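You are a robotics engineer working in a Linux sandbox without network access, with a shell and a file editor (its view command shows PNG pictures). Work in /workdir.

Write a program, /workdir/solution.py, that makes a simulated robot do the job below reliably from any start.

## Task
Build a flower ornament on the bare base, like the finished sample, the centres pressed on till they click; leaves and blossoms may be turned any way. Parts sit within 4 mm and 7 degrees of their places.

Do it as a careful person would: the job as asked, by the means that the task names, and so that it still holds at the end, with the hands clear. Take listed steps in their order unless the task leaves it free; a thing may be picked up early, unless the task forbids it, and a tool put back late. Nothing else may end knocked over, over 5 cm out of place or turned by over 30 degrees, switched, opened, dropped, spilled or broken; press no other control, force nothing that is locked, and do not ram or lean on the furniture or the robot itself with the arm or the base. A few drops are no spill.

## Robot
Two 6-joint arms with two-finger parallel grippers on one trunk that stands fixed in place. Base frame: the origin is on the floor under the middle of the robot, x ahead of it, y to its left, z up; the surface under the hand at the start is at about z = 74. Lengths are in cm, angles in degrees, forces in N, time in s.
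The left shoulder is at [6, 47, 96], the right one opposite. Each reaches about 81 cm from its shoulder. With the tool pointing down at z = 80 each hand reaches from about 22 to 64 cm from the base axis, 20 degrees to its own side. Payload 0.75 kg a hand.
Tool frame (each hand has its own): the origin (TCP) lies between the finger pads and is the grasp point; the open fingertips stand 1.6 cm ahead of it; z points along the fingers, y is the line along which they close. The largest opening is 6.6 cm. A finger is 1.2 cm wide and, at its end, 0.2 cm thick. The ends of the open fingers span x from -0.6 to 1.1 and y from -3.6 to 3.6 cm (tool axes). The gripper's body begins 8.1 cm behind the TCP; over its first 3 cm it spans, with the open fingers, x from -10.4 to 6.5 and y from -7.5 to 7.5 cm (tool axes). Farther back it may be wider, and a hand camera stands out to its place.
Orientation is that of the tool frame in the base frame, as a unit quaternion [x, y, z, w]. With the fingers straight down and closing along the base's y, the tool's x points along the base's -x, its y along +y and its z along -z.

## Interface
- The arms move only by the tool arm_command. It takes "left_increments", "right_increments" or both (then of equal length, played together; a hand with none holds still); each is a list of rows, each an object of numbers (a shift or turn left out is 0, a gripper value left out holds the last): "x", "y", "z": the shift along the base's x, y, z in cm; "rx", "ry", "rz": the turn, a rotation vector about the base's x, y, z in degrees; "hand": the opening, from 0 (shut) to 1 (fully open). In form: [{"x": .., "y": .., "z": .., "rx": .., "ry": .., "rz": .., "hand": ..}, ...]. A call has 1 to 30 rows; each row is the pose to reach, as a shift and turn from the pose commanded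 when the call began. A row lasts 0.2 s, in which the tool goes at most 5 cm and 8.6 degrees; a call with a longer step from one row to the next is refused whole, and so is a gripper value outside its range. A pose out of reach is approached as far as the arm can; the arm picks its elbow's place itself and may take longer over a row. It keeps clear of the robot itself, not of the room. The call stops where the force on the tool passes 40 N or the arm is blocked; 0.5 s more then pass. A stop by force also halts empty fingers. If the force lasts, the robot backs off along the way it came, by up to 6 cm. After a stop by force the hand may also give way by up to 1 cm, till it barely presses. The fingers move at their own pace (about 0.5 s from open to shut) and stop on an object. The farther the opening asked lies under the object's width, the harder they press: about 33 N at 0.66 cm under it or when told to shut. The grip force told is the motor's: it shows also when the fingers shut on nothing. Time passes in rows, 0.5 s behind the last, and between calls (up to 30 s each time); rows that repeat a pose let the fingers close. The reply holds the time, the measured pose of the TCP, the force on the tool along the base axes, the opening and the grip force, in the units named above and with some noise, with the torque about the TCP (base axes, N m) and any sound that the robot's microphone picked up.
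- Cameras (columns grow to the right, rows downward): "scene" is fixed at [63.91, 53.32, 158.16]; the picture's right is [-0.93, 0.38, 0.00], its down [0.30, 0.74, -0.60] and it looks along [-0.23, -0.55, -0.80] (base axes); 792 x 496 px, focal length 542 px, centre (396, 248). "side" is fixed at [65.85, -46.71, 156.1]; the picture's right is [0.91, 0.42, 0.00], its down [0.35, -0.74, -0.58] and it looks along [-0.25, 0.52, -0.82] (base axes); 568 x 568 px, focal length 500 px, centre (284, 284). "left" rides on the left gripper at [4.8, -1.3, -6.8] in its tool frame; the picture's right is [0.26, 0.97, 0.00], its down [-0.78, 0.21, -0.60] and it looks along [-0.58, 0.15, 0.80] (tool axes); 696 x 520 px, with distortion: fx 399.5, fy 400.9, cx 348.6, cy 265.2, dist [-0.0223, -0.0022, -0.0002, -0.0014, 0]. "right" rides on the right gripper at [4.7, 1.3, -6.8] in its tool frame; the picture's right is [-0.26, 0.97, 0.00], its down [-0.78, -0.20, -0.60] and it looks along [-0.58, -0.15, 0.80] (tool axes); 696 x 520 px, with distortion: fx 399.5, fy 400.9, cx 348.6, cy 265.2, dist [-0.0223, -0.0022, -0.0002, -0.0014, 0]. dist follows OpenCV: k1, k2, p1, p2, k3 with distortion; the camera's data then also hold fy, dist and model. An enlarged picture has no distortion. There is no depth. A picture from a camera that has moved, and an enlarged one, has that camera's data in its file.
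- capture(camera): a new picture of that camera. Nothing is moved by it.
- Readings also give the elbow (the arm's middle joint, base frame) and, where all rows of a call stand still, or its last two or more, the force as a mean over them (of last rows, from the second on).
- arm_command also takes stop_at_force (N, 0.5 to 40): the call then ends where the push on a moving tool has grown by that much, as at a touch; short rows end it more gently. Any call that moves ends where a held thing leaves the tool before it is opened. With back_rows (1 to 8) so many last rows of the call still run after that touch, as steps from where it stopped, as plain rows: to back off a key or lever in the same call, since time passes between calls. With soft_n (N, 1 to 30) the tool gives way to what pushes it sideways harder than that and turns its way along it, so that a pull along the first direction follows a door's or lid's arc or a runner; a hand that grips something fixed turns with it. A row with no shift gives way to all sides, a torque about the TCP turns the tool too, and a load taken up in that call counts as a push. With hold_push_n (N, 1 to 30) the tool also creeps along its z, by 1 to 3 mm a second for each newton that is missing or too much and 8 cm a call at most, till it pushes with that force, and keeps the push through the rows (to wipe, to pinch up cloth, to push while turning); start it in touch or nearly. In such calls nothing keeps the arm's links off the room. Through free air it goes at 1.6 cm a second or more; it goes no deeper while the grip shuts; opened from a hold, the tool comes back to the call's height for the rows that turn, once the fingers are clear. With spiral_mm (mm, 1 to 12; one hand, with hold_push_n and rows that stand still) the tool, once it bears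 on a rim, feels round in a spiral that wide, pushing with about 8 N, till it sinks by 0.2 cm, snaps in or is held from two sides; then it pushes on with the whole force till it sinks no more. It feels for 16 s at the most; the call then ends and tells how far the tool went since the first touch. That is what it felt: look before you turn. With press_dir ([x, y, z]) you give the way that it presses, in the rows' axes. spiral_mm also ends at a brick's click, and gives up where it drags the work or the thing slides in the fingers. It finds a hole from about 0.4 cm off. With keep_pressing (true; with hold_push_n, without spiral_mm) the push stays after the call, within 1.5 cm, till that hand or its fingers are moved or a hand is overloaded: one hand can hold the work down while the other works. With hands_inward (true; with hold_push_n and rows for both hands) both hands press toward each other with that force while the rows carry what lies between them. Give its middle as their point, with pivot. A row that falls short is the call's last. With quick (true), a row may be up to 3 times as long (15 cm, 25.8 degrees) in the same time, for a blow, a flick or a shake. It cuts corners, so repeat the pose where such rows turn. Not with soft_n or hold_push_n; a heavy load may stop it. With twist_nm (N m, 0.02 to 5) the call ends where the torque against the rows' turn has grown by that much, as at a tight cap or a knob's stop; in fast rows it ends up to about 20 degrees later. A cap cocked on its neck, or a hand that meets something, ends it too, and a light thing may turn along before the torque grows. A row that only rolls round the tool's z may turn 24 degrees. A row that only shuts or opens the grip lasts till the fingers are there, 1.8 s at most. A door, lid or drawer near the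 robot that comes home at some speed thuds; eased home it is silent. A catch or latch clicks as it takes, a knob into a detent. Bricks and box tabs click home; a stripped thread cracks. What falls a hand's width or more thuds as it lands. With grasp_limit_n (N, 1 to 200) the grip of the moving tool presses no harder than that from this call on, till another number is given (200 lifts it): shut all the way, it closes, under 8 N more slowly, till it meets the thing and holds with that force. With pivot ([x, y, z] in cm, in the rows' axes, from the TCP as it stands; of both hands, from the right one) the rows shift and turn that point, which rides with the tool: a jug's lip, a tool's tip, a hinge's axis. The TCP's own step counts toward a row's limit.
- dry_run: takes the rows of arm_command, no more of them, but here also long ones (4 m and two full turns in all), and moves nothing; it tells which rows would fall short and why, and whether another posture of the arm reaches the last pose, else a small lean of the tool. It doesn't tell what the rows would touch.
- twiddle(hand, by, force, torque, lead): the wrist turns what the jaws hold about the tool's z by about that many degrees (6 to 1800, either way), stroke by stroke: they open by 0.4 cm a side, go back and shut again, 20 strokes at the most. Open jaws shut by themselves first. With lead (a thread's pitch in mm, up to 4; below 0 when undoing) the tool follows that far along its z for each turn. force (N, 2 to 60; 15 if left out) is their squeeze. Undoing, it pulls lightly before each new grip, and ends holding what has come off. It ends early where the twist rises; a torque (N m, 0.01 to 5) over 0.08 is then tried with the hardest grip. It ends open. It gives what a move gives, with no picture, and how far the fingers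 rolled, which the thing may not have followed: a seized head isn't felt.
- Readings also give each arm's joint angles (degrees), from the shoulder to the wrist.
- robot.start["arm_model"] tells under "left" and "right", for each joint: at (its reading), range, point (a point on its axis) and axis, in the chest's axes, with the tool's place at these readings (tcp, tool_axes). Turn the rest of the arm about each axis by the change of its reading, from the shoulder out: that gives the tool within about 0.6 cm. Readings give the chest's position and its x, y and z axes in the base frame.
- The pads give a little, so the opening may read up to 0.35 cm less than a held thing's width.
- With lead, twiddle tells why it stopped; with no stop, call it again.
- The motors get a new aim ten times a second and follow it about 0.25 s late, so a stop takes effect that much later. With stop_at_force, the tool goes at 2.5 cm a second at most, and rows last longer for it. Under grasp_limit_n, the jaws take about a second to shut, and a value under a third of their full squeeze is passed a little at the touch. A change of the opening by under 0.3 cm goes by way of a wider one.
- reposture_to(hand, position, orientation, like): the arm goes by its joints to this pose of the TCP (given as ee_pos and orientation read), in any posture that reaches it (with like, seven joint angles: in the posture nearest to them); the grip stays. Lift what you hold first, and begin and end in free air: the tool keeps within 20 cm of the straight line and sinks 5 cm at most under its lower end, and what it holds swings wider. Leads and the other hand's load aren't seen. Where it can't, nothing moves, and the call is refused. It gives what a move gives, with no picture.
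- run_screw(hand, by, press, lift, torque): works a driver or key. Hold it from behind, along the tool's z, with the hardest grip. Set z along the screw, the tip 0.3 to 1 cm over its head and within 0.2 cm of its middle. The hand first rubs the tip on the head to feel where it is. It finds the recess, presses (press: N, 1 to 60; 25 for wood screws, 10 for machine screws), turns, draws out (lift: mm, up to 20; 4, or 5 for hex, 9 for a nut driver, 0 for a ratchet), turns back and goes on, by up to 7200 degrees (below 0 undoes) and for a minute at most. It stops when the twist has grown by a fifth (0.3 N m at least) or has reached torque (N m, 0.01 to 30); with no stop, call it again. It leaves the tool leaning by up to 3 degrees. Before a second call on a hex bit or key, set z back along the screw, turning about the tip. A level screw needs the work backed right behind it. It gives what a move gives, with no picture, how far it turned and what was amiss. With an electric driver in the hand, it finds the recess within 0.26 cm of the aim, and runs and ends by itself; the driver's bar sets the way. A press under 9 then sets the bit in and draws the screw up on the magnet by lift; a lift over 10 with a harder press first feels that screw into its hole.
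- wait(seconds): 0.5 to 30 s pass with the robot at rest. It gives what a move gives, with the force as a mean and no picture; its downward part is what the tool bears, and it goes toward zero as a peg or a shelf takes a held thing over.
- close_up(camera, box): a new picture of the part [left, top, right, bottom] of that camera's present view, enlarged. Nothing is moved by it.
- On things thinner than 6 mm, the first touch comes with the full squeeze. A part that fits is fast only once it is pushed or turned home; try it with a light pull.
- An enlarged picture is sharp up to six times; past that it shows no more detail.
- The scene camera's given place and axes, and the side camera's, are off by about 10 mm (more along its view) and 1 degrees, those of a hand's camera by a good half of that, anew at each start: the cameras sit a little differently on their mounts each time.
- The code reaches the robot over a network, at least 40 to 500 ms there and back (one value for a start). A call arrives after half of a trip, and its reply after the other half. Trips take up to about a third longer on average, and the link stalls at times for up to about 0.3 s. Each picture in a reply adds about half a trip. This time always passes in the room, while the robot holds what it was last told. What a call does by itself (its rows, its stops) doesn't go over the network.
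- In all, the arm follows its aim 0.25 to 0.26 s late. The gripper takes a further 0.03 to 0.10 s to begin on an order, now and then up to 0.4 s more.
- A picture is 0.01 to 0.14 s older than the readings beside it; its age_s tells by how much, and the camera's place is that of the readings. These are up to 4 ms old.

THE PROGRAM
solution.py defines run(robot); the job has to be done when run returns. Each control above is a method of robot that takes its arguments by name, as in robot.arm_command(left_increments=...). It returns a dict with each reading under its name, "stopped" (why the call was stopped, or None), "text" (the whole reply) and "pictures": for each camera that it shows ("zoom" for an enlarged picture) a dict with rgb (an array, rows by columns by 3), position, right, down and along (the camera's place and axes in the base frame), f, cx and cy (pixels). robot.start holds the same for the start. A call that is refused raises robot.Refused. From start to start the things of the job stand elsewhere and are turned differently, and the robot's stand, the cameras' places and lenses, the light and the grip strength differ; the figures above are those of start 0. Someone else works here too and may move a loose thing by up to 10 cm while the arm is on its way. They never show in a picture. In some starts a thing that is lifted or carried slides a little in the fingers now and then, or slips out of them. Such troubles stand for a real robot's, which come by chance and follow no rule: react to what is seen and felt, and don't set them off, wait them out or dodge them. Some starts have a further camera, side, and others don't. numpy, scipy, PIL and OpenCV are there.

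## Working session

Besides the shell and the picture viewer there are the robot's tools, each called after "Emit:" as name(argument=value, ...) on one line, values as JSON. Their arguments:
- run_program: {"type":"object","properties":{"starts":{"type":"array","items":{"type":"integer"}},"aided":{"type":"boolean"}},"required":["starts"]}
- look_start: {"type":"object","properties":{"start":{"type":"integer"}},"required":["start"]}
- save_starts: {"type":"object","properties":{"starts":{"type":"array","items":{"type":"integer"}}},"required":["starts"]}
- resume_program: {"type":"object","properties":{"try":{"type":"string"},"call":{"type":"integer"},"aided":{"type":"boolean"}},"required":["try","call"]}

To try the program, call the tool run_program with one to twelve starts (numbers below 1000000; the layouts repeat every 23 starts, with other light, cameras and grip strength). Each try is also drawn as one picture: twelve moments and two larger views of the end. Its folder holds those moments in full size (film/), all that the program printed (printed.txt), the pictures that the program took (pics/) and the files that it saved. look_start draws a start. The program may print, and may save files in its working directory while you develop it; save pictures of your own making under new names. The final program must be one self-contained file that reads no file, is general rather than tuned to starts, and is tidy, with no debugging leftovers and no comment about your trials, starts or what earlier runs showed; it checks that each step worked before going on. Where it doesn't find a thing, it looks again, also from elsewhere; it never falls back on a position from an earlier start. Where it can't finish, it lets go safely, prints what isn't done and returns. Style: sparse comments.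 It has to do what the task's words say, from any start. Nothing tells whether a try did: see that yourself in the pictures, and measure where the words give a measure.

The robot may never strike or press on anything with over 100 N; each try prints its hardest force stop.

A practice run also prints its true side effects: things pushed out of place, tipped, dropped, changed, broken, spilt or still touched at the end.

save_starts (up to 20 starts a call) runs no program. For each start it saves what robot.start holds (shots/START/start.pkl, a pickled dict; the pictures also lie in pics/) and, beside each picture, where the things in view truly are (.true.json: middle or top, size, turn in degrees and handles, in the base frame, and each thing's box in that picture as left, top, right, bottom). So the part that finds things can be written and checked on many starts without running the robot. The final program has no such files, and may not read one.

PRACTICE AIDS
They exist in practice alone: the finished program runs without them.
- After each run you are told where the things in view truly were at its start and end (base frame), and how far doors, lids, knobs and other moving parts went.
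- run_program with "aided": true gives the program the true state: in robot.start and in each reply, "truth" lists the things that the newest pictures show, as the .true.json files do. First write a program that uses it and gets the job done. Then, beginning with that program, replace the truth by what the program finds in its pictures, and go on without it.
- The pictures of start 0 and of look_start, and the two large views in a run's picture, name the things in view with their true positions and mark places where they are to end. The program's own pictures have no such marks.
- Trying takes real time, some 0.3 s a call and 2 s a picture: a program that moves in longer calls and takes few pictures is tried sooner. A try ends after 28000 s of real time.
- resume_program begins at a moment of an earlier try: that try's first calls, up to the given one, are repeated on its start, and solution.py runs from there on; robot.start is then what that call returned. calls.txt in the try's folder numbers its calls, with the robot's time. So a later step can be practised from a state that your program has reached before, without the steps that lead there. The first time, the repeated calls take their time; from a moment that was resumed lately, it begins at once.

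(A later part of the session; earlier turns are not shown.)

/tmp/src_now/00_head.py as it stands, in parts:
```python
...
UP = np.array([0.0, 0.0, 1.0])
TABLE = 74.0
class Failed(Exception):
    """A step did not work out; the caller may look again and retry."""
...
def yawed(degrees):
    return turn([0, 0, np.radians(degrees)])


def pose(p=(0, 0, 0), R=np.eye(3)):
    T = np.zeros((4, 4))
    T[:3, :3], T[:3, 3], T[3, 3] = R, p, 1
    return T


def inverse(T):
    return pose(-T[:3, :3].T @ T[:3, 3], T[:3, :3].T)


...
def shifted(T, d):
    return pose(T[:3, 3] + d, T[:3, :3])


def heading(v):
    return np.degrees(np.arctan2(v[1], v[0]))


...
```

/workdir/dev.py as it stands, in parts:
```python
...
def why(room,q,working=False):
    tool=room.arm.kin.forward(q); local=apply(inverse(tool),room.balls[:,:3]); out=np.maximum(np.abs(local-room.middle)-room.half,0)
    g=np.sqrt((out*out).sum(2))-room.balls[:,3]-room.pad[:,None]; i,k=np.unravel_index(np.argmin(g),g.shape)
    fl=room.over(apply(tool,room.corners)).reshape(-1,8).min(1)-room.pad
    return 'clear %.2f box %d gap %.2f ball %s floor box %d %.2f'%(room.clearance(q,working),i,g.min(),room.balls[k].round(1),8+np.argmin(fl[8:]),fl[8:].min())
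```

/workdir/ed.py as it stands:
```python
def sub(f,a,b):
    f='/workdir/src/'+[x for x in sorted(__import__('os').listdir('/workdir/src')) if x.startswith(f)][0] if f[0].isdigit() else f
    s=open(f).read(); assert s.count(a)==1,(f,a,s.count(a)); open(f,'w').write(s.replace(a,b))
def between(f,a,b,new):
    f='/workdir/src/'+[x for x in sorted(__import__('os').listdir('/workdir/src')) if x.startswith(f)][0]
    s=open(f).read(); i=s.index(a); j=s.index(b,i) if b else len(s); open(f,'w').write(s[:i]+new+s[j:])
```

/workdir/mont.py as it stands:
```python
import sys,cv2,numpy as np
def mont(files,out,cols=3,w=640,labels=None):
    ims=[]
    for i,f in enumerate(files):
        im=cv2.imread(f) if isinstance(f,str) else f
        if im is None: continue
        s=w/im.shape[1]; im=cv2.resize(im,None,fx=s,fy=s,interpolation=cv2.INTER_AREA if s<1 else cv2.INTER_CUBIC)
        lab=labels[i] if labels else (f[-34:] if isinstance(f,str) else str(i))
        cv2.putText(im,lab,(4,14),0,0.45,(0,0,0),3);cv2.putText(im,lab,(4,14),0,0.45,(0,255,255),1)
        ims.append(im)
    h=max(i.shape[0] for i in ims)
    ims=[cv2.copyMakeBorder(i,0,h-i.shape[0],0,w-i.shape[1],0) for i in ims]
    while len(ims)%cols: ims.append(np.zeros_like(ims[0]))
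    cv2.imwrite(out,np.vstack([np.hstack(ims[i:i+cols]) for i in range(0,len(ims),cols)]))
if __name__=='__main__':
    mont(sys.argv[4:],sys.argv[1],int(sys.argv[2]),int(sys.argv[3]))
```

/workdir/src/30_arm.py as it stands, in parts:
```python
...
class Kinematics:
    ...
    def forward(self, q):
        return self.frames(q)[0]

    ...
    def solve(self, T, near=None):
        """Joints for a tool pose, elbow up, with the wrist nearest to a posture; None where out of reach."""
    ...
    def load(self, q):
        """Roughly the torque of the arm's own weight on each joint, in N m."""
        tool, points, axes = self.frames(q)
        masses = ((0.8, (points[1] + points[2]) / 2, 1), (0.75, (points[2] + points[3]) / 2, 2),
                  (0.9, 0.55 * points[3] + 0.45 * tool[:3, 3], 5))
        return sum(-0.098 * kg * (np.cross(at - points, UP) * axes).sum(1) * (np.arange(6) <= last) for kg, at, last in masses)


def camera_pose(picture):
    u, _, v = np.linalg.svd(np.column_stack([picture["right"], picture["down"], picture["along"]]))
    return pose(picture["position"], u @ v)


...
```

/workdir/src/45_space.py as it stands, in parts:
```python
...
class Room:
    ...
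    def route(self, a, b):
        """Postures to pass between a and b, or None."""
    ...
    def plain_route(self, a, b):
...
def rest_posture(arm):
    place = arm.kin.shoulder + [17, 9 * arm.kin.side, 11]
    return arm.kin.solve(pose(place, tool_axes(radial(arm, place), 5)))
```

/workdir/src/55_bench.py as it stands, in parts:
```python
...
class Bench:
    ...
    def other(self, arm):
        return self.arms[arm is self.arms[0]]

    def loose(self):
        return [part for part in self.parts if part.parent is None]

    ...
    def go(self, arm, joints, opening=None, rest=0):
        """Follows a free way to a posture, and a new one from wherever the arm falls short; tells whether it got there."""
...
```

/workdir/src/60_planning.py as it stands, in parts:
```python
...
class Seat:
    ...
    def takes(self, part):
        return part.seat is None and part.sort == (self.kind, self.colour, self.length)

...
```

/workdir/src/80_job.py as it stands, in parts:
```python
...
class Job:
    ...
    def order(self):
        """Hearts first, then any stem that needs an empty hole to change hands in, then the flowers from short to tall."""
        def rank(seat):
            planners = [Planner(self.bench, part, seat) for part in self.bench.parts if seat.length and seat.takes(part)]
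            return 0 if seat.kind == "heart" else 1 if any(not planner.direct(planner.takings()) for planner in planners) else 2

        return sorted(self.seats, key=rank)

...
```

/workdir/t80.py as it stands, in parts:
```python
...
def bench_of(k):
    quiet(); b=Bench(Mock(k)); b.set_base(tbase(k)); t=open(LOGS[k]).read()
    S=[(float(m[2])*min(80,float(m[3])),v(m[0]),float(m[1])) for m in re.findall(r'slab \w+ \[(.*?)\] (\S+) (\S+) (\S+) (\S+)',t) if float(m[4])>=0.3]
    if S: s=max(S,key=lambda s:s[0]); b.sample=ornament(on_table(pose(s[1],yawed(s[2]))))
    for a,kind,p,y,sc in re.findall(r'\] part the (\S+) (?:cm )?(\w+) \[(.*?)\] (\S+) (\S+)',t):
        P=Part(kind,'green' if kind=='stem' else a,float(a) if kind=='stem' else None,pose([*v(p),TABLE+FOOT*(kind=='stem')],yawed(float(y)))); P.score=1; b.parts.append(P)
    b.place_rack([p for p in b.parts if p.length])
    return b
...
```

```bash
cd /workdir && python3 - <<'E'
import re,json,glob,os
import numpy as np
L=[l.split() for l in open('runs/038_start157/calls.txt').read().splitlines()]
t=[float(l[1]) for l in L]
for i in range(1,len(L)):
    if t[i]-t[i-1]>11: print(L[i],round(t[i]-t[i-1],1))
print(json.load(open('runs/038_start157/pics/004_zoom.json')))
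E
grep -n "def " src/55_bench.py; sed -n 1,68p src/55_bench.py | grep -v "#D$"; sed -n 1,60p src/45_space.py
```

```text
['45', '80.3', 's', 'close_up'] 13.4
['137', '262.9', 's', 'arm_command'] 12.8
['521', '997.5', 's', 'arm_command'] 21.5
{'position': [72.7, 45.01, 146.88], 'right': [-0.8488, 0.5287, 0.0], 'down': [0.399, 0.6406, -0.656], 'along': [-0.3468, -0.5568, -0.7548], 'f': 583.8, 'cx': 396.0, 'cy': 248.0, 'age_s': 0.118}
13:    def __init__(self, robot):
25:    def other(self, arm):
28:    def loose(self):
31:    def things(self):
34:    def setback(self, part, arm, tool):
39:    def look(self, eye, points=None):
56:    def blockers(self):
62:    def room(self, arm, opening=None, without=(), alone=False, other_also_at=(), more=()):
70:    def go(self, arm, joints, opening=None, rest=0):
81:    def travel(self, arm, joints, opening=None):
89:    def make_way(self, arm, postures):
96:    def park(self, arm):
103:    def fit_slab(self, eye, guess):
112:    def find_base(self, views):
134:    def check_base(self):
147:    def set_base(self, T):
153:    def register(self, view, covariance, radius):
169:    def calibrate(self):
204:    def floor(self, place):
210:    def has_fallen(self, sort, place):
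213:    def rivals(self, sort, place):
218:    def lacking(self, least=SURE):
223:    def plain(self, view):
231:    def poses_at(self, view, sort, spot):
243:    def examine(self, view, sort, poses):
251:    def detect(self, view):
268:    def confirm(self):
283:    def detect_stems(self, views):
309:    def find_stems(self, views):
326:    def place_rack(self, stems):
337:    def tiles(self, near):
343:    def sweep(self, near):
358:    def search(self, near, found):
376:    def complete(self):
379:    def survey(self):
409:def ornament(T):
419:def lookouts(arm):
435:def in_sight(camera, points):
442:def base_lookouts(postures, base):


# ---------------------------------------------------------------- what is on the table

SURE = 0.8
KIT = {**{("blossom", colour, None): 1 for _, _, colour in FLOWERS}, **{("heart", colour, None): 1 for _, colour in HEARTS},
       ("leaf", "green", None): len(FLOWERS), ("centre", "yellow", None): len(FLOWERS), **{("stem", "green", n): 1 for n in LENGTHS}}


class Bench:
    """The cameras, the arms, and all that is known of the things on the table."""

    def __init__(self, robot):
        self.robot, self.lenses = robot, robot.start["pictures"]
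        self.arms = [Arm(robot, hand) for hand in HANDS]
        self.gain = {name: white_balance(picture) for name, picture in self.lenses.items()}
        self.fixed = {name: Body(camera_pose(p), doubt(1.2, 1.2)) for name, p in self.lenses.items() if name not in HANDS}
        self.lookouts = {arm: lookouts(arm) for arm in self.arms}
        self.base, self.rack, self.stand = None, None, Body(pose([0, 0, 77.3]), shape=STAND)
        self.pegs, self.sample, self.parts, self.slots = [], [], [], {}
        # spots examined in this search; places where a close look found nothing; where parts fell; where one was missed last
        self.tried, self.misses, self.falls, self.last_seen = [], [], [], None
        self.setbacks = []

    def other(self, arm):
        return self.arms[arm is self.arms[0]]

    def loose(self):
        return [part for part in self.parts if part.parent is None]

    def things(self):
        return [body for body in (self.stand, self.base, self.rack) if body] + self.pegs + self.sample + self.parts

    def setback(self, part, arm, tool):
        """How much it counts against this pose of the tool that like ones have failed on the part."""
        return sum(0.9 * np.exp(-(angle_between(tool[:3, 1], then[:3, 1]) / 18) ** 2) for sort, who, then in self.setbacks
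                   if sort == part.sort and who is arm and flat(tool[:3, 3] - then[:3, 3]) < 3.5)

    def look(self, eye, points=None):
        """A view from an arm or from a fixed camera, enlarged on these points."""
        riding = isinstance(eye, Arm)
        name = eye.hand if riding else eye
        lens = self.lenses[name]
        size = np.array(lens["rgb"].shape[1::-1])
        low, width = np.zeros(2), size
        if points is not None:
            local = apply(inverse(eye.T @ eye.mount if riding else self.fixed[eye].T), points)
            uv = [lens["cx"], lens["cy"]] + lens["f"] * local[:, :2] / np.maximum(local[:, 2:], 1)
            uv = np.clip(uv, 0, size)
            width = np.clip((np.ptp(uv, axis=0) / size).max(), 1 / 6, 1) * size
            low = np.clip((uv.min(0) + uv.max(0) - width) / 2, 0, size - width)
        picture = self.robot.close_up(camera=name, box=[int(v) for v in (*low, *(low + width))])["pictures"]["zoom"]
        blockers = self.blockers()
        return View(picture, Body(eye.mount, None, eye.frame) if riding else self.fixed[eye], self.gain[name], blockers)

    def blockers(self):
        arms = [body for arm in self.arms for body in arm.bodies()]
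        return arms + [Twin(body) if any(body is arm.held for arm in self.arms) else body for body in self.things()]

    # moving

    def room(self, arm, opening=None, without=(), alone=False, other_also_at=(), more=()):
        other, bodies = self.other(arm), [body for body in (*self.things(), *more) if body is not arm.held and body not in without]
        balls = np.zeros((0, 4)) if alone else np.vstack([arm_balls(other, q, 1.0) for q in (other.joints, *other_also_at)])
        load = None if arm.held is None or arm.held in without else arm.held.shape.balls.copy()
        if load is not None:
            load[:, :3] = apply(arm.held.local, load[:, :3])
        return Room(arm, bodies, balls, arm.opening if opening is None else opening, load)


# ---------------------------------------------------------------- keeping clear

class Part(Body):
    """A piece of the kit. Its parent is nothing while it is loose, a hand while it is held, else what it sits on."""

    def __init__(self, kind, colour, length, T):
        super().__init__(T, None, None, SHAPES[length or kind], colour)
        self.kind, self.length, self.sort = kind, length, (kind, colour, length)
        self.score, self.seat, self.handy, self.fallen = 0.0, None, False, False
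        self.unsure(0.6)

    def __str__(self):
        return f"the {self.length} cm stem" if self.length else f"the {self.colour} {self.kind}"

    @property
    def awry(self):
        return self.T[2, 2] < 0.99

    @property
    def middle(self):
        return apply(self.T, self.shape.middle)

    @property
    def sunk(self):
        """How far into the table the part would reach as it is taken to lie."""
        return max(0.0, TABLE - apply(self.T, self.shape.cloud)[:, 2].min())

    def unsure(self, shift):
        """Lets the next fit move the part along what it stands on, or freely if it has fallen."""
        turning = 10 if PERIOD[self.kind] else 0.1
        if self.awry or self.fallen:
            self.assume(self.local, doubt(shift, (10, 10, turning), self.shape.middle))
        else:
            self.assume(self.local, doubt((shift, shift, 0.07), (0.5, 0.5, turning)))


def resting(shape, place, R):
    """The pose of a shape that lies at a place, turned so."""
    return pose(place - R @ shape.middle * [1, 1, 0] - (shape.cloud @ R[2]).min() * UP, R)


def covers(block, points, margin=0.0):
    """Which points lie over or under a block."""
    return np.all(np.abs(apply(inverse(block.T), points)[..., :2]) < np.array(block.shape.block[:2]) / 2 + margin, -1)


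def balls_of(bodies):
    return np.vstack([np.column_stack([apply(b.T, b.shape.balls[:, :3]), b.shape.balls[:, 3]]) for b in bodies])


def arm_balls(arm, joints, room):
    tool, points, _ = arm.kin.frames(joints)
    hand = ([(0, y, -9.2, 3.2) for y in (-5.5, -2, 2, 5.5)] + [(x, 0, -10.3, 3.0) for x in (-5, -8.5)] + [(4.7, 0, -7.3, 2.4)]
            + [(0, 0, z, 4.0) for z in (-13.5, -17, -20.5)]
            + [(0.3, s * (arm.opening / 2 + 0.55 * r), z, r) for s in (1, -1)
               for z, r in ((1, 0.7), (-0.4, 1.2), (-2.4, 1.9), (-5.2, 2.8))])
    hand = np.array(hand)
    links = np.vstack([np.linspace(points[1], points[2], 6), np.linspace(points[2], points[3], 7)])
```

```bash
cd /workdir && cat t86.py; cat dev.py; ls *.py | tr '\n' ' '
```

```text
# paper run of given layouts, optionally with one part put elsewhere: k[:x,y>x,y,yaw]
from t80 import *
import io
def paper(k,frm=None,to=None,noise=0,seed=0):
    rng=np.random.default_rng(seed); b=bench_of(k); j=Job(b); story=[]
    far=lambda p:min(flat(p-a.kin.shoulder) for a in b.arms)
    for p in b.parts:
        if not p.length: p.local=shifted(p.local,np.r_[rng.normal(0,noise+1e-9,2),0])
    victim=min(b.parts,key=lambda p:flat(p.T[:2,3]-frm)) if frm is not None else None; state=dict(moved=False)
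    name=lambda p:'%s@%.0f,%.0f'%(p.length or p.kind[0],*p.T[:2,3])
    def move(part,way,raking=None):
        n=sum(s.part is not None for s in j.seats)
        if part is victim and not state['moved']:
            state['moved']=True; victim.local=pose([*to[:2],TABLE],yawed(to[2])); victim.handy=False; story.append('MOVED'); raise Failed('moved')
        if isinstance(way,Drag):
            story.append('%d:drag(%s)%.1f'%(n,name(part),way.merit)); part.local=shifted(part.local,0.92*way.shift); return
        if part.seat: part.seat.part,part.seat.firm,part.seat=None,False,None
        if raking:
            inside=grasp(part,way.hold,way.tilt)[0]; b.parts.remove(part); s='%d:RAKE(%s far %.1f'%(n,name(raking),far(raking.middle))
            for i in range(7):
                pl=Planner(b,raking,None); val,tool,shift=stroke(pl.room(way.arm,0.0),raking,inside)
                now=prospect(b,raking,way.to); s+="[%.1f]"%now
                if i==6 or val<NEVER or now>FAIR or now>prospect(b,raking,way.to,0.7*shift): break
                raking.local=shifted(raking.local,0.7*shift); s+=' %.1f>%.0f,%.0f'%(val,*raking.T[:2,3])
            b.parts.append(part); story.append(s+')')
        t=way.to
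        if t not in j.seats or way.merit<-3: story.append('%d:%s(%s)%.1f/%d'%(n,'seat' if t in j.seats else 'relay',name(part),way.merit,way.tilt))
        part.parent,part.local,part.handy=t.host,t.local,True
        if t in j.seats: part.seat,t.part,t.firm=t,part,True
    j.move=move; b.search=lambda *a:None; t=time.time()
    with contextlib.redirect_stdout(io.StringIO()): j.build()
    left=[str(s) for s in j.seats if not s.firm]
    print('L%d'%k,len(b.parts),*story,*(['LEFT']+left+[name(p) for p in b.loose()] if left else ['ok']),'%.0fs'%(time.time()-t),flush=True)
    return b
if not hasattr(Planner,'wants_raking'):
    Planner.wants_raking=lambda pl: not(not pl.bench.remote(pl.part) or best_merit(pl.takings())>FAIR or pl.drags(FAIR))
if __name__=='__main__':
    for a in sys.argv[1:]:
        if ':' in a:
            k,r=a.split(':'); f,t=r.split('>'); paper(int(k),np.array(eval(f)),np.array(eval(t)))
        else: paper(int(a))
import glob,json,pickle,sys,os
exec(''.join(open(f).read() for f in sorted(glob.glob('/workdir/src/*.py'))))
if 'run' not in globals(): run=None
exec(open('/workdir/devtail.py').read())
_LOG=sys.stdout
from mont import mont
def truth(s):
    T={}
    for k in (s%23,s%23+23):
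      for f in glob.glob(f'/workdir/shots/{k}/pics/*.true.json'):
        for t in json.load(open(f))['things']: T[(t['name'],tuple(t['centre']))]=t
    return list(T.values())
def tbase(s):
    t=[t for t in truth(s) if 'base' in t['name']][0]; return pose(t['centre'][:2]+[74],yawed(t['yaw']))
def u8(im): return np.clip(im*255,0,255).astype(np.uint8)[...,::-1].copy()
def records(d):
    f=open(d+'/rec.pkl','rb'); S=pickle.load(f); L=[]
    while True:
        try: L.append(pickle.load(f))
        except Exception: return S,L
class Replay:
    """Gives back the recorded replies of a run, in order; skips pictures that are not asked for."""
    class Refused(Exception): pass
    def __init__(self,d):
        self.d=d; self.start,self.L=records(d); self.i=0
        F=sorted(glob.glob(d+'/pics/*_zoom.png'),key=lambda f:int(os.path.basename(f).split('_')[0]))
        self.files=dict(zip([i for i,l in enumerate(self.L) if l[0]=='close_up'],F))
    def reply(self,i):
        r=self.L[i][2]; _STATE['calls']=i+1; _STATE['time']=r.get('time',_STATE['time'])
        if r.get('truth'): _STATE['truth']=r['truth']
        return dict(r,pictures={c:dict(p,rgb=cv2.imread(self.files[i])[...,::-1].copy()) for c,p in r['pictures'].items()})
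    def __getattr__(self,name):
        def call(**kw):
            while self.L[self.i][0]!=name or self.L[self.i][1].get('camera')!=kw.get('camera'):
                assert self.L[self.i][0]=='close_up',(self.i,self.L[self.i][0],name)
                self.i+=1
            self.i+=1
            return self.reply(self.i-1)
        return call
class Mock:
    class Refused(Exception): pass
    def __init__(self,s): self.start=pickle.load(open(f'/workdir/shots/{s}/start.pkl','rb'))
def plot(series,w=620,h=400,title=''):
    im=np.full((h,w,3),255,np.uint8); Y=np.concatenate([np.ravel(s) for s in series]); lo,hi=Y.min()-1e-6,Y.max()+1e-6; cols=[(0,0,0),(0,0,220),(0,160,0),(220,0,0),(0,180,220),(200,0,200),(180,180,0),(120,120,120)]
    st=10**np.floor(np.log10((hi-lo)/2))
    for g in np.arange(np.ceil(lo/st)*st,hi,st):
        y=int(h-10-(g-lo)/(hi-lo)*(h-30)); cv2.line(im,(0,y),(w,y),(225,225,225)); cv2.putText(im,'%g'%round(g,4),(2,y),0,.35,(0,0,0))
    for s,c in zip(series,cols):
        p=np.column_stack([np.linspace(30,w-5,len(s)),h-10-(np.array(s)-lo)/(hi-lo)*(h-30)]).astype(np.int32); cv2.polylines(im,[p],False,c,1,cv2.LINE_AA)
        for u in p: cv2.circle(im,tuple(u.tolist()),2,c,-1)
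    cv2.putText(im,title,(60,14),0,.5,(0,0,0)); return im
def quiet():
    global _LOG,show
    _LOG=open('/dev/null','w'); show=lambda *a:None
class Stop(BaseException): pass
def upto(d,n):
    """Replays a run of the same code up to a call; gives the bench and the job."""
    R=Replay('runs/'+d); reply=R.reply
    def limited(i):
        if i>=n: raise Stop
        return reply(i)
    R.reply=limited
    global _LOG,show
    keep=_LOG,show; quiet()
    b=Bench(R); j=None
    try: b.survey(); j=Job(b); j.build()
    except Stop: pass
    _LOG,show=keep
    return b,j
def why(room,q,working=False):
    tool=room.arm.kin.forward(q); local=apply(inverse(tool),room.balls[:,:3]); out=np.maximum(np.abs(local-room.middle)-room.half,0)
    g=np.sqrt((out*out).sum(2))-room.balls[:,3]-room.pad[:,None]; i,k=np.unravel_index(np.argmin(g),g.shape)
    fl=room.over(apply(tool,room.corners)).reshape(-1,8).min(1)-room.pad
    return 'clear %.2f box %d gap %.2f ball %s floor box %d %.2f'%(room.clearance(q,working),i,g.min(),room.balls[k].round(1),8+np.argmin(fl[8:]),fl[8:].min())
build.py chk.py chk2.py dev.py devtail.py e1.py e2.py e3.py e4.py e60.py e61.py e62.py e63.py e64.py ed.py endm.py lint.py mont.py pops.py solution.py t1.py t10.py t11.py t12.py t13.py t14.py t15.py t16.py t17.py t18.py t19.py t2.py t20.py t21.py t22.py t23.py t24.py t25.py t26.py t27.py t28.py t29.py t3.py t30.py t31.py t32.py t33.py t34.py t35.py t36.py t37.py t38.py t39.py t4.py t40.py t41.py t42.py t43.py t5.py t6.py t60.py t61.py t62.py t63.py t64.py t65.py t66.py t67.py t68.py t69.py t70.py t71.py t72.py t73.py t74.py t75.py t76.py t77.py t78.py t79.py t8.py t80.py t81.py t82.py t83.py t84.py t85.py t86.py t87.py t88.py t89.py t9.py t90.py t91.py t92.py t93.py x1.py x10.py x11.py x12.py x13.py x14.py x15.py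 x16.py x17.py x2.py x3.py x4.py x5.py x6.py x7.py x8.py x9.py 
```

```bash
cd /workdir && sed -n 490,545p runs/038_start157/calls.txt | tr '\n' ';'; echo; python3 - <<'E'
import json,glob,os
L=[l.split() for l in open('runs/038_start157/calls.txt').read().splitlines()]
F=sorted(glob.glob('runs/038_start157/pics/*_zoom.json'),key=lambda f:int(os.path.basename(f).split('_')[0]))
C=[l for l in L if l[3]=='close_up']
print(len(F),len(C))
for c,f in zip(C,F):
    if 485<int(c[0])<560:
        j=json.load(open(f)); print(c[0],c[1],os.path.basename(f),j['position'],j['along'],j['f'])
E
cat t80.py | head -60
```

```text
490 905.5 s arm_command;491 905.7 s close_up;492 909.6 s arm_command;493 909.9 s close_up;494 912.5 s arm_command;495 912.7 s close_up;496 915.3 s arm_command;497 917.8 s arm_command;498 919.7 s arm_command;499 921.4 s arm_command;500 922.5 s arm_command;501 925.2 s arm_command;502 925.5 s close_up;503 925.8 s close_up;504 935.7 s arm_command;505 935.9 s close_up;506 938.9 s arm_command;507 939.1 s close_up;508 941.6 s arm_command;509 944.3 s arm_command;510 946.7 s arm_command;511 948.1 s arm_command;512 950.5 s arm_command;513 950.6 s close_up;514 957.8 s arm_command;515 964.5 s arm_command;516 969.1 s arm_command;517 969.3 s close_up;518 971.8 s arm_command;519 973.7 s arm_command;520 976.0 s arm_command;521 997.5 s arm_command;522 999.1 s arm_command;523 999.3 s close_up;524 1002.3 s arm_command;525 1002.5 s close_up;526 1005.0 s arm_command;527 1007.8 s arm_command;528 1010.1 s arm_command;529 1012.4 s arm_command;530 1014.4 s arm_command;531 1015.3 s arm_command;532 1017.6 s arm_command;533 1017.8 s close_up;534 1024.8 s arm_command;535 1027.1 s arm_command;536 1027.3 s close_up;537 1029.9 s arm_command;538 1031.4 s arm_command;539 1033.7 s arm_command;540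 1038.6 s arm_command;541 1042.8 s arm_command;542 1043.0 s close_up;543 1045.9 s arm_command;544 1046.1 s close_up;545 1048.7 s arm_command;
254 254
487 901.1 538_zoom.json [45.55, -6.7, 92.77] [0.8745, -0.447, -0.1883] 385.0
488 901.5 539_zoom.json [45.55, -6.7, 92.78] [0.8745, -0.447, -0.1883] 385.0
489 902.3 540_zoom.json [37.58, 26.3, 86.38] [0.6261, -0.7772, -0.0631] 785.4
491 905.7 542_zoom.json [36.4, 11.56, 89.82] [0.7231, -0.6381, -0.2646] 562.1
493 909.9 544_zoom.json [37.35, 10.76, 107.86] [0.6124, -0.4755, -0.6316] 871.4
495 912.7 546_zoom.json [37.36, 10.73, 107.88] [0.6128, -0.476, -0.6308] 905.8
502 925.5 554_zoom.json [45.73, -6.63, 92.89] [0.8668, -0.4586, -0.1961] 467.4
503 925.8 555_zoom.json [37.39, 10.64, 107.91] [0.6136, -0.4769, -0.6294] 778.9
505 935.9 557_zoom.json [49.53, 18.73, 86.0] [0.7999, -0.3522, -0.4859] 385.0
507 939.1 559_zoom.json [53.23, 15.83, 82.27] [0.7958, -0.3495, -0.4945] 385.0
513 950.6 565_zoom.json [53.28, 15.72, 82.15] [0.8073, -0.3445, -0.4792] 385.0
517 969.3 570_zoom.json [32.36, 3.26, 82.61] [-0.8775, 0.1127, -0.4661] 385.0
523 999.3 576_zoom.json [35.01, 0.46, 87.25] [-0.7801, 0.2919, -0.5534] 385.0
525 1002.5 578_zoom.json [31.34, 2.29, 82.91] [-0.7799, 0.2893, -0.5551] 385.0
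533 1017.8 586_zoom.json [31.43, 2.33, 83.51] [-0.7818, 0.2829, -0.5556] 385.0
536 1027.3 590_zoom.json [28.53, -3.84, 82.78] [0.4548, 0.6916, -0.561] 385.0
542 1043.0 596_zoom.json [22.71, -6.93, 85.9] [0.731, 0.4721, -0.4927] 385.0
544 1046.1 598_zoom.json [25.93, -3.21, 82.53] [0.7396, 0.4597, -0.4915] 385.0
550 1057.3 604_zoom.json [25.89, -3.38, 82.6] [0.7453, 0.4565, -0.4859] 385.0
552 1061.3 606_zoom.json [46.63, -11.22, 98.59] [0.8576, 0.149, -0.4922] 385.0
553 1061.7 607_zoom.json [46.63, -11.22, 98.59] [0.8576, 0.1489, -0.4924] 385.0
554 1062.1 608_zoom.json [72.7, 45.01, 146.88] [-0.3468, -0.5568, -0.7548] 3447.2
555 1062.6 609_zoom.json [18.54, 75.82, 170.1] [0.1929, -0.7054, -0.6821] 4578.9
557 1065.5 611_zoom.json [46.45, -11.22, 97.62] [0.8582, 0.1242, -0.4981] 385.0
558 1066.0 612_zoom.json [72.7, 45.01, 146.88] [-0.3468, -0.5568, -0.7548] 3447.2
559 1066.5 613_zoom.json [18.54, 75.82, 170.1] [0.1929, -0.7054, -0.6821] 4578.9
# planning of far parts on benches rebuilt from logs
from dev import *
import dev,re,time
LOGS={}
for f in sorted(glob.glob('runs/0[23]*/log.txt')):
    if f[5:8]>='025': LOGS[int(f.split('start')[1].split('/')[0])%23]=f
v=lambda s:np.array([float(x) for x in s.split()])
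def bench_of(k):
    quiet(); b=Bench(Mock(k)); b.set_base(tbase(k)); t=open(LOGS[k]).read()
    S=[(float(m[2])*min(80,float(m[3])),v(m[0]),float(m[1])) for m in re.findall(r'slab \w+ \[(.*?)\] (\S+) (\S+) (\S+) (\S+)',t) if float(m[4])>=0.3]
    if S: s=max(S,key=lambda s:s[0]); b.sample=ornament(on_table(pose(s[1],yawed(s[2]))))
    for a,kind,p,y,sc in re.findall(r'\] part the (\S+) (?:cm )?(\w+) \[(.*?)\] (\S+) (\S+)',t):
        P=Part(kind,'green' if kind=='stem' else a,float(a) if kind=='stem' else None,pose([*v(p),TABLE+FOOT*(kind=='stem')],yawed(float(y)))); P.score=1; b.parts.append(P)
    b.place_rack([p for p in b.parts if p.length])
    return b
class Caught(Exception): pass
if __name__=='__main__':
  rng=np.random.default_rng(int(sys.argv[1]))
  for k in range(int(sys.argv[2]),int(sys.argv[3])):
    for kind in ('centre','leaf'):
        b=bench_of(k); j=Job(b)
        far=lambda p:min(flat(p-a.kin.shoulder) for a in b.arms)
        part=max((p for p in b.parts if p.kind==kind),key=lambda p:far(p.middle)); T0=part.T
        room=b.room(b.arms[0],1,[part],alone=True)
        for n in range(400):
            part.local=pose(T0[:3,3]+rng.uniform(3,10)*toward(rng.uniform(0,360)),yawed(rng.uniform(0,360)))
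            if 74.5<far(part.middle)<79 and room.leeway(balls_of([part]),[0*UP])>1.5: break
        else: continue
        t=time.time(); seat=next(s for s in j.seats if s.takes(part)); ways=Planner(b,part,seat).ways()
        print(k,kind,part.middle[:2].round(1),'far %.1f'%far(part.middle),'sample',b.sample[0].T[:2,3].round() if b.sample else None,end=' ')
        if ways: print(type(ways[0]).__name__,'%.1f'%ways[0].merit,'%.0fs'%(time.time()-t)); continue
        def move(stem,way,raking=None):
            inside=grasp(stem,way.hold,way.tilt)[0]; val,tool,shift=stroke(b.room(way.arm,1.4,[part,stem],alone=True),part,inside)
            print('RAKE',stem.length,way.arm.hand,'tilt',way.tilt,'m %.1f stroke %.1f'%(way.merit,val),'lean %.0f'%angle_between((tool@inverse(inside))[:3,2],UP),'veer %.0f'%wrap(heading(-shift)-radial(way.arm,part.middle)),end=' ')
            arm=way.arm; arm.held=stem; stem.local=inverse(inside); arm.bodies()
            try:
                q=viewpoint(b,arm,part); c=arm.kin.forward(q)@arm.mount; d=part.middle-c[:3,3]; print('view %.0f cm rise %.0f side %.0f'%(np.linalg.norm(d),angle_between(d,UP)-90,wrap(heading(d)-radial(arm,part.middle))),end=' ')
                r=b.room(arm,1.2,alone=True).route(q,arm.kin.solve(shifted(tool,3.5*UP))); print('route',None if r is None else len(r),end=' ')
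            except Failed as e: print(e,end=' ')
        j.move=move
        if not j.fetch(part):
            print('from base:',end=' ')
            for s in j.seats:
                if s.length:
                    st=next(p for p in b.parts if p.length==s.length); st.parent,st.local=b.base,s.local
            if not j.fetch(part): print('NONE',end=' ')
        print('%.0fs'%(time.time()-t),flush=True)
```

```bash
cd /workdir && cat > t94.py <<'E'
from t80 import *
b=bench_of(157%23); j=Job(b)
left=[s for s in j.order()]
print([str(s) for s in left])
for s in left[:-3]:
    c=[p for p in b.parts if s.takes(p) and p.parent is not b.base and not p.seat]
    if s is left[-4]: continue
    p=c[0]; p.parent,p.local=s.host,s.local; p.seat,s.part=s,p
print([(str(p),p.T[:3,3].round(1)) for p in b.loose()])
def setq(arm,q):
    arm.q=q.copy(); arm.read=arm.kin.forward(q)
def from_pic(arm,n):
    J=json.load(open(f'runs/038_start157/pics/{n}_zoom.json')); return camera_pose(J)@inverse(arm.mount)
L,R=b.arms
for n in (570,576,578,590):
    T=from_pic(L,n); print(n,T[:3,3].round(1),np.degrees(L.kin.solve(T)).round(1))
print('home',np.degrees(rest_posture(L)).round(1), np.degrees(L.kin.limits).round())
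setq(R,rest_posture(R)); T=shifted(from_pic(L,570),0.7*UP); q=L.kin.solve(T); setq(L,q); L.opening=3.3
for p in b.loose():
    if p.kind=='centre' and p.T[0,3]>50: p.local=pose([*T[:2,3],TABLE]); break
room=b.room(L); print(why(room,q)); 
print(room.plain_route(q,rest_posture(L)))
print(room.route(q,rest_posture(L)) is None)
T=from_pic(R,554); qr=R.kin.solve(T); print('right at',T[:3,3],np.degrees(qr).round())
setq(R,qr); room=b.room(L); print(why(room,q)); 
print(room.plain_route(q,rest_posture(L)))
print(room.route(q,rest_posture(L)) is None)
E
python3 t94.py
```

```text
['the red heart', 'the orange heart', 'the 9.6 cm stem', 'the leaf on the 9.6 cm stem', 'the blossom on the 9.6 cm stem', 'the centre on the 9.6 cm stem', 'the 11.6 cm stem', 'the leaf on the 11.6 cm stem', 'the blossom on the 11.6 cm stem', 'the centre on the 11.6 cm stem', 'the 13.6 cm stem', 'the leaf on the 13.6 cm stem', 'the blossom on the 13.6 cm stem', 'the centre on the 13.6 cm stem', 'the 15.6 cm stem', 'the leaf on the 15.6 cm stem', 'the blossom on the 15.6 cm stem', 'the centre on the 15.6 cm stem']
[('the 15.6 cm stem', array([46.1, 11. , 74.9])), ('the blue blossom', array([25.8, -5.9, 74. ])), ('the green leaf', array([32.9, -4.6, 74. ])), ('the yellow centre', array([26.2, 11.4, 74. ]))]
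570 [25.1  4.2 78.6] [  58.8   49.9   68.5   17.1   82.5 -143.5]
576 [28.5  2.9 82.5] [  59.4   51.2   56.1    8.9   91.3 -152. ]
578 [24.9  4.7 78.2] [  61.7   47.7   71.9   10.    78.5 -152.1]
590 [32.3  1.9 78. ] [ 66.5  52.5  62.6 -18.7  74.  118.5]
home [ 27.9 -35.1 119.5   0.   90.6  -0. ] [[-172.  172.]
 [-101.   70.]
 [   5.  175.]
 [-172.  172.]
 [-102.  123.]
 [-172.  172.]]
clear 3.39 box 1 gap 5.01 ball [26.2 11.4 74.6  1. ] floor box 9 3.39
[]
False
right at [ 52.94 -10.3   91.16] [ 50.  41.  67. -46.  61.  90.]
clear 2.68 box 16 gap 2.55 ball [ 39.8  -6.5 105.7   5.5] floor box 9 3.39
[array([ 1.03,  0.57,  1.52,  0.3 ,  1.42, -2.51])]
False
```

```bash
cd /workdir && cat > t94.py <<'E'
from t80 import *
b=bench_of(157%23); j=Job(b)
left=[s for s in j.order()]
for s in left[:-3]:
    c=sorted([p for p in b.parts if s.takes(p) and p.parent is not b.base and not p.seat],key=lambda p:p.T[0,3])
    p=c[0]; p.parent,p.local=s.host,s.local; p.seat,s.part=s,p
print([(str(p),p.T[:3,3].round(1)) for p in b.loose()])
def setq(arm,q):
    arm.q=q.copy(); arm.read=arm.kin.forward(q)
def from_pic(arm,n):
    J=json.load(open(f'runs/038_start157/pics/{n}_zoom.json')); return camera_pose(J)@inverse(arm.mount)
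L,R=b.arms
rng=np.random.default_rng(0)
q0=L.kin.solve(from_pic(L,570)); qr0=R.kin.solve(from_pic(R,554))
leaf=[p for p in b.loose() if p.kind=='leaf'][0]
bad=[]
for i in range(60):
    q=q0+np.radians([1.5,1,1,3,3,3])*rng.normal(size=6); T=L.kin.forward(q); T[2,3]=rng.uniform(77.3,78.5); q=L.kin.solve(T); setq(L,q); L.opening=3.9
    leaf.local=pose([*T[:2,3],TABLE],yawed(heading(T[:3,0])))
    setq(R,qr0+np.radians([1.5,1,1,3,3,3])*rng.normal(size=6)); R.opening=2.5
    room=b.room(L); r=room.route(q,rest_posture(L))
    print(i,why(room,q),None if r is None else len(r))
E
python3 t94.py | awk '{print}' | cut -c1-130 | sort -k3 -n | head -24
```

```text
[('the green leaf', array([60. , 12.4, 74. ])), ('the yellow centre', array([63.1, -6.1, 74. ])), ('the blue blossom', array([25.8
27 clear 0.92 box 1 gap 0.92 ball [22.1  2.4 74.5  0.6] floor box 8 1.99 None
59 clear 0.96 box 1 gap 0.96 ball [24.7  4.7 74.5  0.6] floor box 11 2.67 0
11 clear 1.03 box 0 gap 1.03 ball [26.1  4.4 74.5  0.6] floor box 9 1.93 0
49 clear 1.05 box 0 gap 1.05 ball [24.8  4.5 74.5  0.6] floor box 11 2.43 0
2 clear 1.08 box 1 gap 1.08 ball [26.8  3.8 74.5  0.6] floor box 11 2.98 0
47 clear 1.08 box 16 gap 0.63 ball [ 39.2  -6.1 103.4   5.5] floor box 11 3.42 1
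50 clear 1.09 box 0 gap 1.09 ball [24.2  4.8 74.5  0.6] floor box 13 2.92 0
12 clear 1.12 box 0 gap 1.12 ball [26.6  4.8 74.5  0.6] floor box 9 2.21 1
54 clear 1.12 box 1 gap 1.12 ball [27.6  5.9 74.5  0.6] floor box 9 1.35 0
35 clear 1.13 box 0 gap 1.13 ball [25.2  5.1 74.5  0.6] floor box 11 2.22 0
41 clear 1.13 box 0 gap 1.13 ball [23.8  4.2 74.5  0.6] floor box 11 3.07 0
57 clear 1.13 box 1 gap 1.13 ball [25.2  3.2 74.5  0.6] floor box 11 4.12 None
58 clear 1.14 box 1 gap 1.14 ball [21.   3.3 74.5  0.6] floor box 8 1.38 None
26 clear 1.16 box 0 gap 1.16 ball [23.1  3.2 74.5  0.6] floor box 13 3.18 0
34 clear 1.17 box 1 gap 1.17 ball [23.   4.2 74.5  0.6] floor box 8 3.19 0
55 clear 1.17 box 0 gap 1.17 ball [25.9  5.5 74.5  0.6] floor box 11 2.41 0
3 clear 1.18 box 16 gap 1.39 ball [ 38.2  -5.2 103.    5.5] floor box 8 1.96 None
9 clear 1.18 box 0 gap 1.18 ball [22.6  4.3 74.5  0.6] floor box 8 2.98 0
4 clear 1.22 box 0 gap 1.22 ball [24.7  3.3 74.5  0.6] floor box 11 2.71 0
48 clear 1.23 box 0 gap 1.23 ball [27.5  4.4 74.5  0.6] floor box 9 2.15 0
30 clear 1.24 box 0 gap 1.24 ball [24.3  3.8 74.5  0.6] floor box 11 2.88 0
17 clear 1.25 box 0 gap 1.25 ball [26.7  6.2 74.5  0.6] floor box 9 2.17 0
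25 clear 1.25 box 0 gap 1.25 ball [25.2  3.3 74.5  0.6] floor box 11 2.57 1
```

```bash
cd /workdir && python3 - <<'E'
s=open('t94.py').read()
s=s.replace("    print(i,why(room,q),None if r is None else len(r))","""    if r is None:
        alone=b.room(L,alone=True).route(q,rest_posture(L)); rr=b.room(R).route(R.joints,rest_posture(R))
        print(i,why(room,q),np.degrees(q).round(),'alone',None if alone is None else len(alone),'right home',None if rr is None else len(rr))""")
open('t94.py','w').write(s)
E
python3 t94.py | cut -c1-200
```

```text
[('the green leaf', array([60. , 12.4, 74. ])), ('the yellow centre', array([63.1, -6.1, 74. ])), ('the blue blossom', array([25.8, -5.9, 74. ]))]
3 clear 1.18 box 16 gap 1.39 ball [ 38.2  -5.2 103.    5.5] floor box 8 1.96 [  61.   50.   70.   21.   83. -143.] alone 0 right home 0
19 clear 1.68 box 0 gap 1.68 ball [22.2  1.6 74.5  0.6] floor box 10 2.31 [  63.   51.   67.   18.   81. -141.] alone 0 right home 0
24 clear 1.28 box 1 gap 1.28 ball [24.   3.6 74.5  0.6] floor box 11 3.58 [  61.   50.   70.   18.   79. -145.] alone 0 right home 0
27 clear 0.92 box 1 gap 0.92 ball [22.1  2.4 74.5  0.6] floor box 8 1.99 [  62.   52.   68.   22.   80. -146.] alone 0 right home 1
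36 clear 1.57 box 0 gap 1.57 ball [26.8  2.9 74.5  0.6] floor box 9 2.81 [  58.   51.   66.   15.   80. -139.] alone 0 right home 0
37 clear 1.79 box 1 gap 1.79 ball [24.5  3.3 74.5  0.6] floor box 10 3.76 [  61.   50.   69.   15.   79. -146.] alone 0 right home 0
38 clear 1.64 box 1 gap 1.64 ball [24.5  2.1 74.5  0.6] floor box 10 4.27 [  61.   50.   68.   19.   77. -143.] alone 0 right home 0
39 clear 1.71 box 0 gap 1.71 ball [24.6  3.6 74.5  0.6] floor box 11 3.21 [  60.   51.   68.   16.   83. -145.] alone 0 right home 0
40 clear 1.82 box 0 gap 1.82 ball [24.6  3.7 74.5  0.6] floor box 11 3.30 [  59.   51.   68.   16.   83. -145.] alone 0 right home 0
43 clear 1.56 box 0 gap 1.56 ball [24.6  4.6 74.5  0.6] floor box 11 2.96 [  58.   51.   68.   18.   85. -145.] alone 0 right home 1
57 clear 1.13 box 1 gap 1.13 ball [25.2  3.2 74.5  0.6] floor box 11 4.12 [  61.   52.   67.   15.   79. -146.] alone 0 right home 0
58 clear 1.14 box 1 gap 1.14 ball [21.   3.3 74.5  0.6] floor box 8 1.38 [  61.   52.   69.   24.   82. -141.] alone 0 right home 1
```

```bash
cd /workdir && cat > x18.py <<'E'
from ed import *
sub('55','''    def park(self, arm):
        home = rest_posture(arm)
        if np.abs(arm.joints - home).max() > 0.15 and not self.go(arm, home):
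            raise Failed(f"there is no free way back for the {arm.hand} arm")
''','''    def go_home(self, arm):
        home = rest_posture(arm)
        return np.abs(arm.joints - home).max() < 0.15 or self.go(arm, home)

    def park(self, arm):
        """Takes an arm to its rest; if the other arm bars the way, that one goes to its own rest first."""
        if not self.go_home(arm) and not (self.go_home(self.other(arm)) and self.go_home(arm)):
            raise Failed(f"there is no free way back for the {arm.hand} arm")
''')
E
python3 x18.py && grep -n "park(" src/*.py && python3 - <<'E'
s=open('/workdir/t94.py').read()
s=s.replace("        print(i,why(room,q)","""        moves=[]
        for a in b.arms: a.follow=(lambda a:lambda path,*x:(moves.append(a.hand),setq(a,path[-1])))(a)
        b.park(L); print(moves,end=' ')
        print(i,why(room,q)""")
open('/workdir/t95.py','w').write(s)
E
python3 t95.py | cut -c1-110
```

```text
src/55_bench.py:85:            self.park(self.other(arm))
src/55_bench.py:94:            self.park(other)
src/55_bench.py:100:    def park(self, arm):
src/55_bench.py:198:            self.park(arm)
src/55_bench.py:366:            self.park(arm)
src/55_bench.py:377:            self.park(arm)
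src/55_bench.py:385:            self.park(arm)
src/55_bench.py:394:                self.park(arm)
src/55_bench.py:407:            self.park(arm)
src/70_handling.py:473:                bench.park(each)
src/80_job.py:96:                bench.park(arm)
[('the green leaf', array([60. , 12.4, 74. ])), ('the yellow centre', array([63.1, -6.1, 74. ])), ('the blue b
['right', 'left'] 3 clear 1.18 box 16 gap 1.39 ball [ 38.2  -5.2 103.    5.5] floor box 8 1.96 [  61.   50.   
['right', 'left'] 19 clear 1.68 box 0 gap 1.68 ball [22.2  1.6 74.5  0.6] floor box 10 2.31 [  63.   51.   67.
['right', 'left'] 24 clear 1.28 box 1 gap 1.28 ball [24.   3.6 74.5  0.6] floor box 11 3.58 [  61.   50.   70.
['right', 'left'] 27 clear 0.92 box 1 gap 0.92 ball [22.1  2.4 74.5  0.6] floor box 8 1.99 [  62.   52.   68. 
['right', 'left'] 36 clear 1.57 box 0 gap 1.57 ball [26.8  2.9 74.5  0.6] floor box 9 2.81 [  58.   51.   66. 
['right', 'left'] 37 clear 1.79 box 1 gap 1.79 ball [24.5  3.3 74.5  0.6] floor box 10 3.76 [  61.   50.   69.
['right', 'left'] 38 clear 1.64 box 1 gap 1.64 ball [24.5  2.1 74.5  0.6] floor box 10 4.27 [  61.   50.   68.
['right', 'left'] 39 clear 1.71 box 0 gap 1.71 ball [24.6  3.6 74.5  0.6] floor box 11 3.21 [  60.   51.   68.
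['right', 'left'] 40 clear 1.82 box 0 gap 1.82 ball [24.6  3.7 74.5  0.6] floor box 11 3.30 [  59.   51.   68.
['right', 'left'] 43 clear 1.56 box 0 gap 1.56 ball [24.6  4.6 74.5  0.6] floor box 11 2.96 [  58.   51.   68.
['right', 'left'] 57 clear 1.13 box 1 gap 1.13 ball [25.2  3.2 74.5  0.6] floor box 11 4.12 [  61.   52.   67.
['right', 'left'] 58 clear 1.14 box 1 gap 1.14 ball [21.   3.3 74.5  0.6] floor box 8 1.38 [  61.   52.   69. 
```

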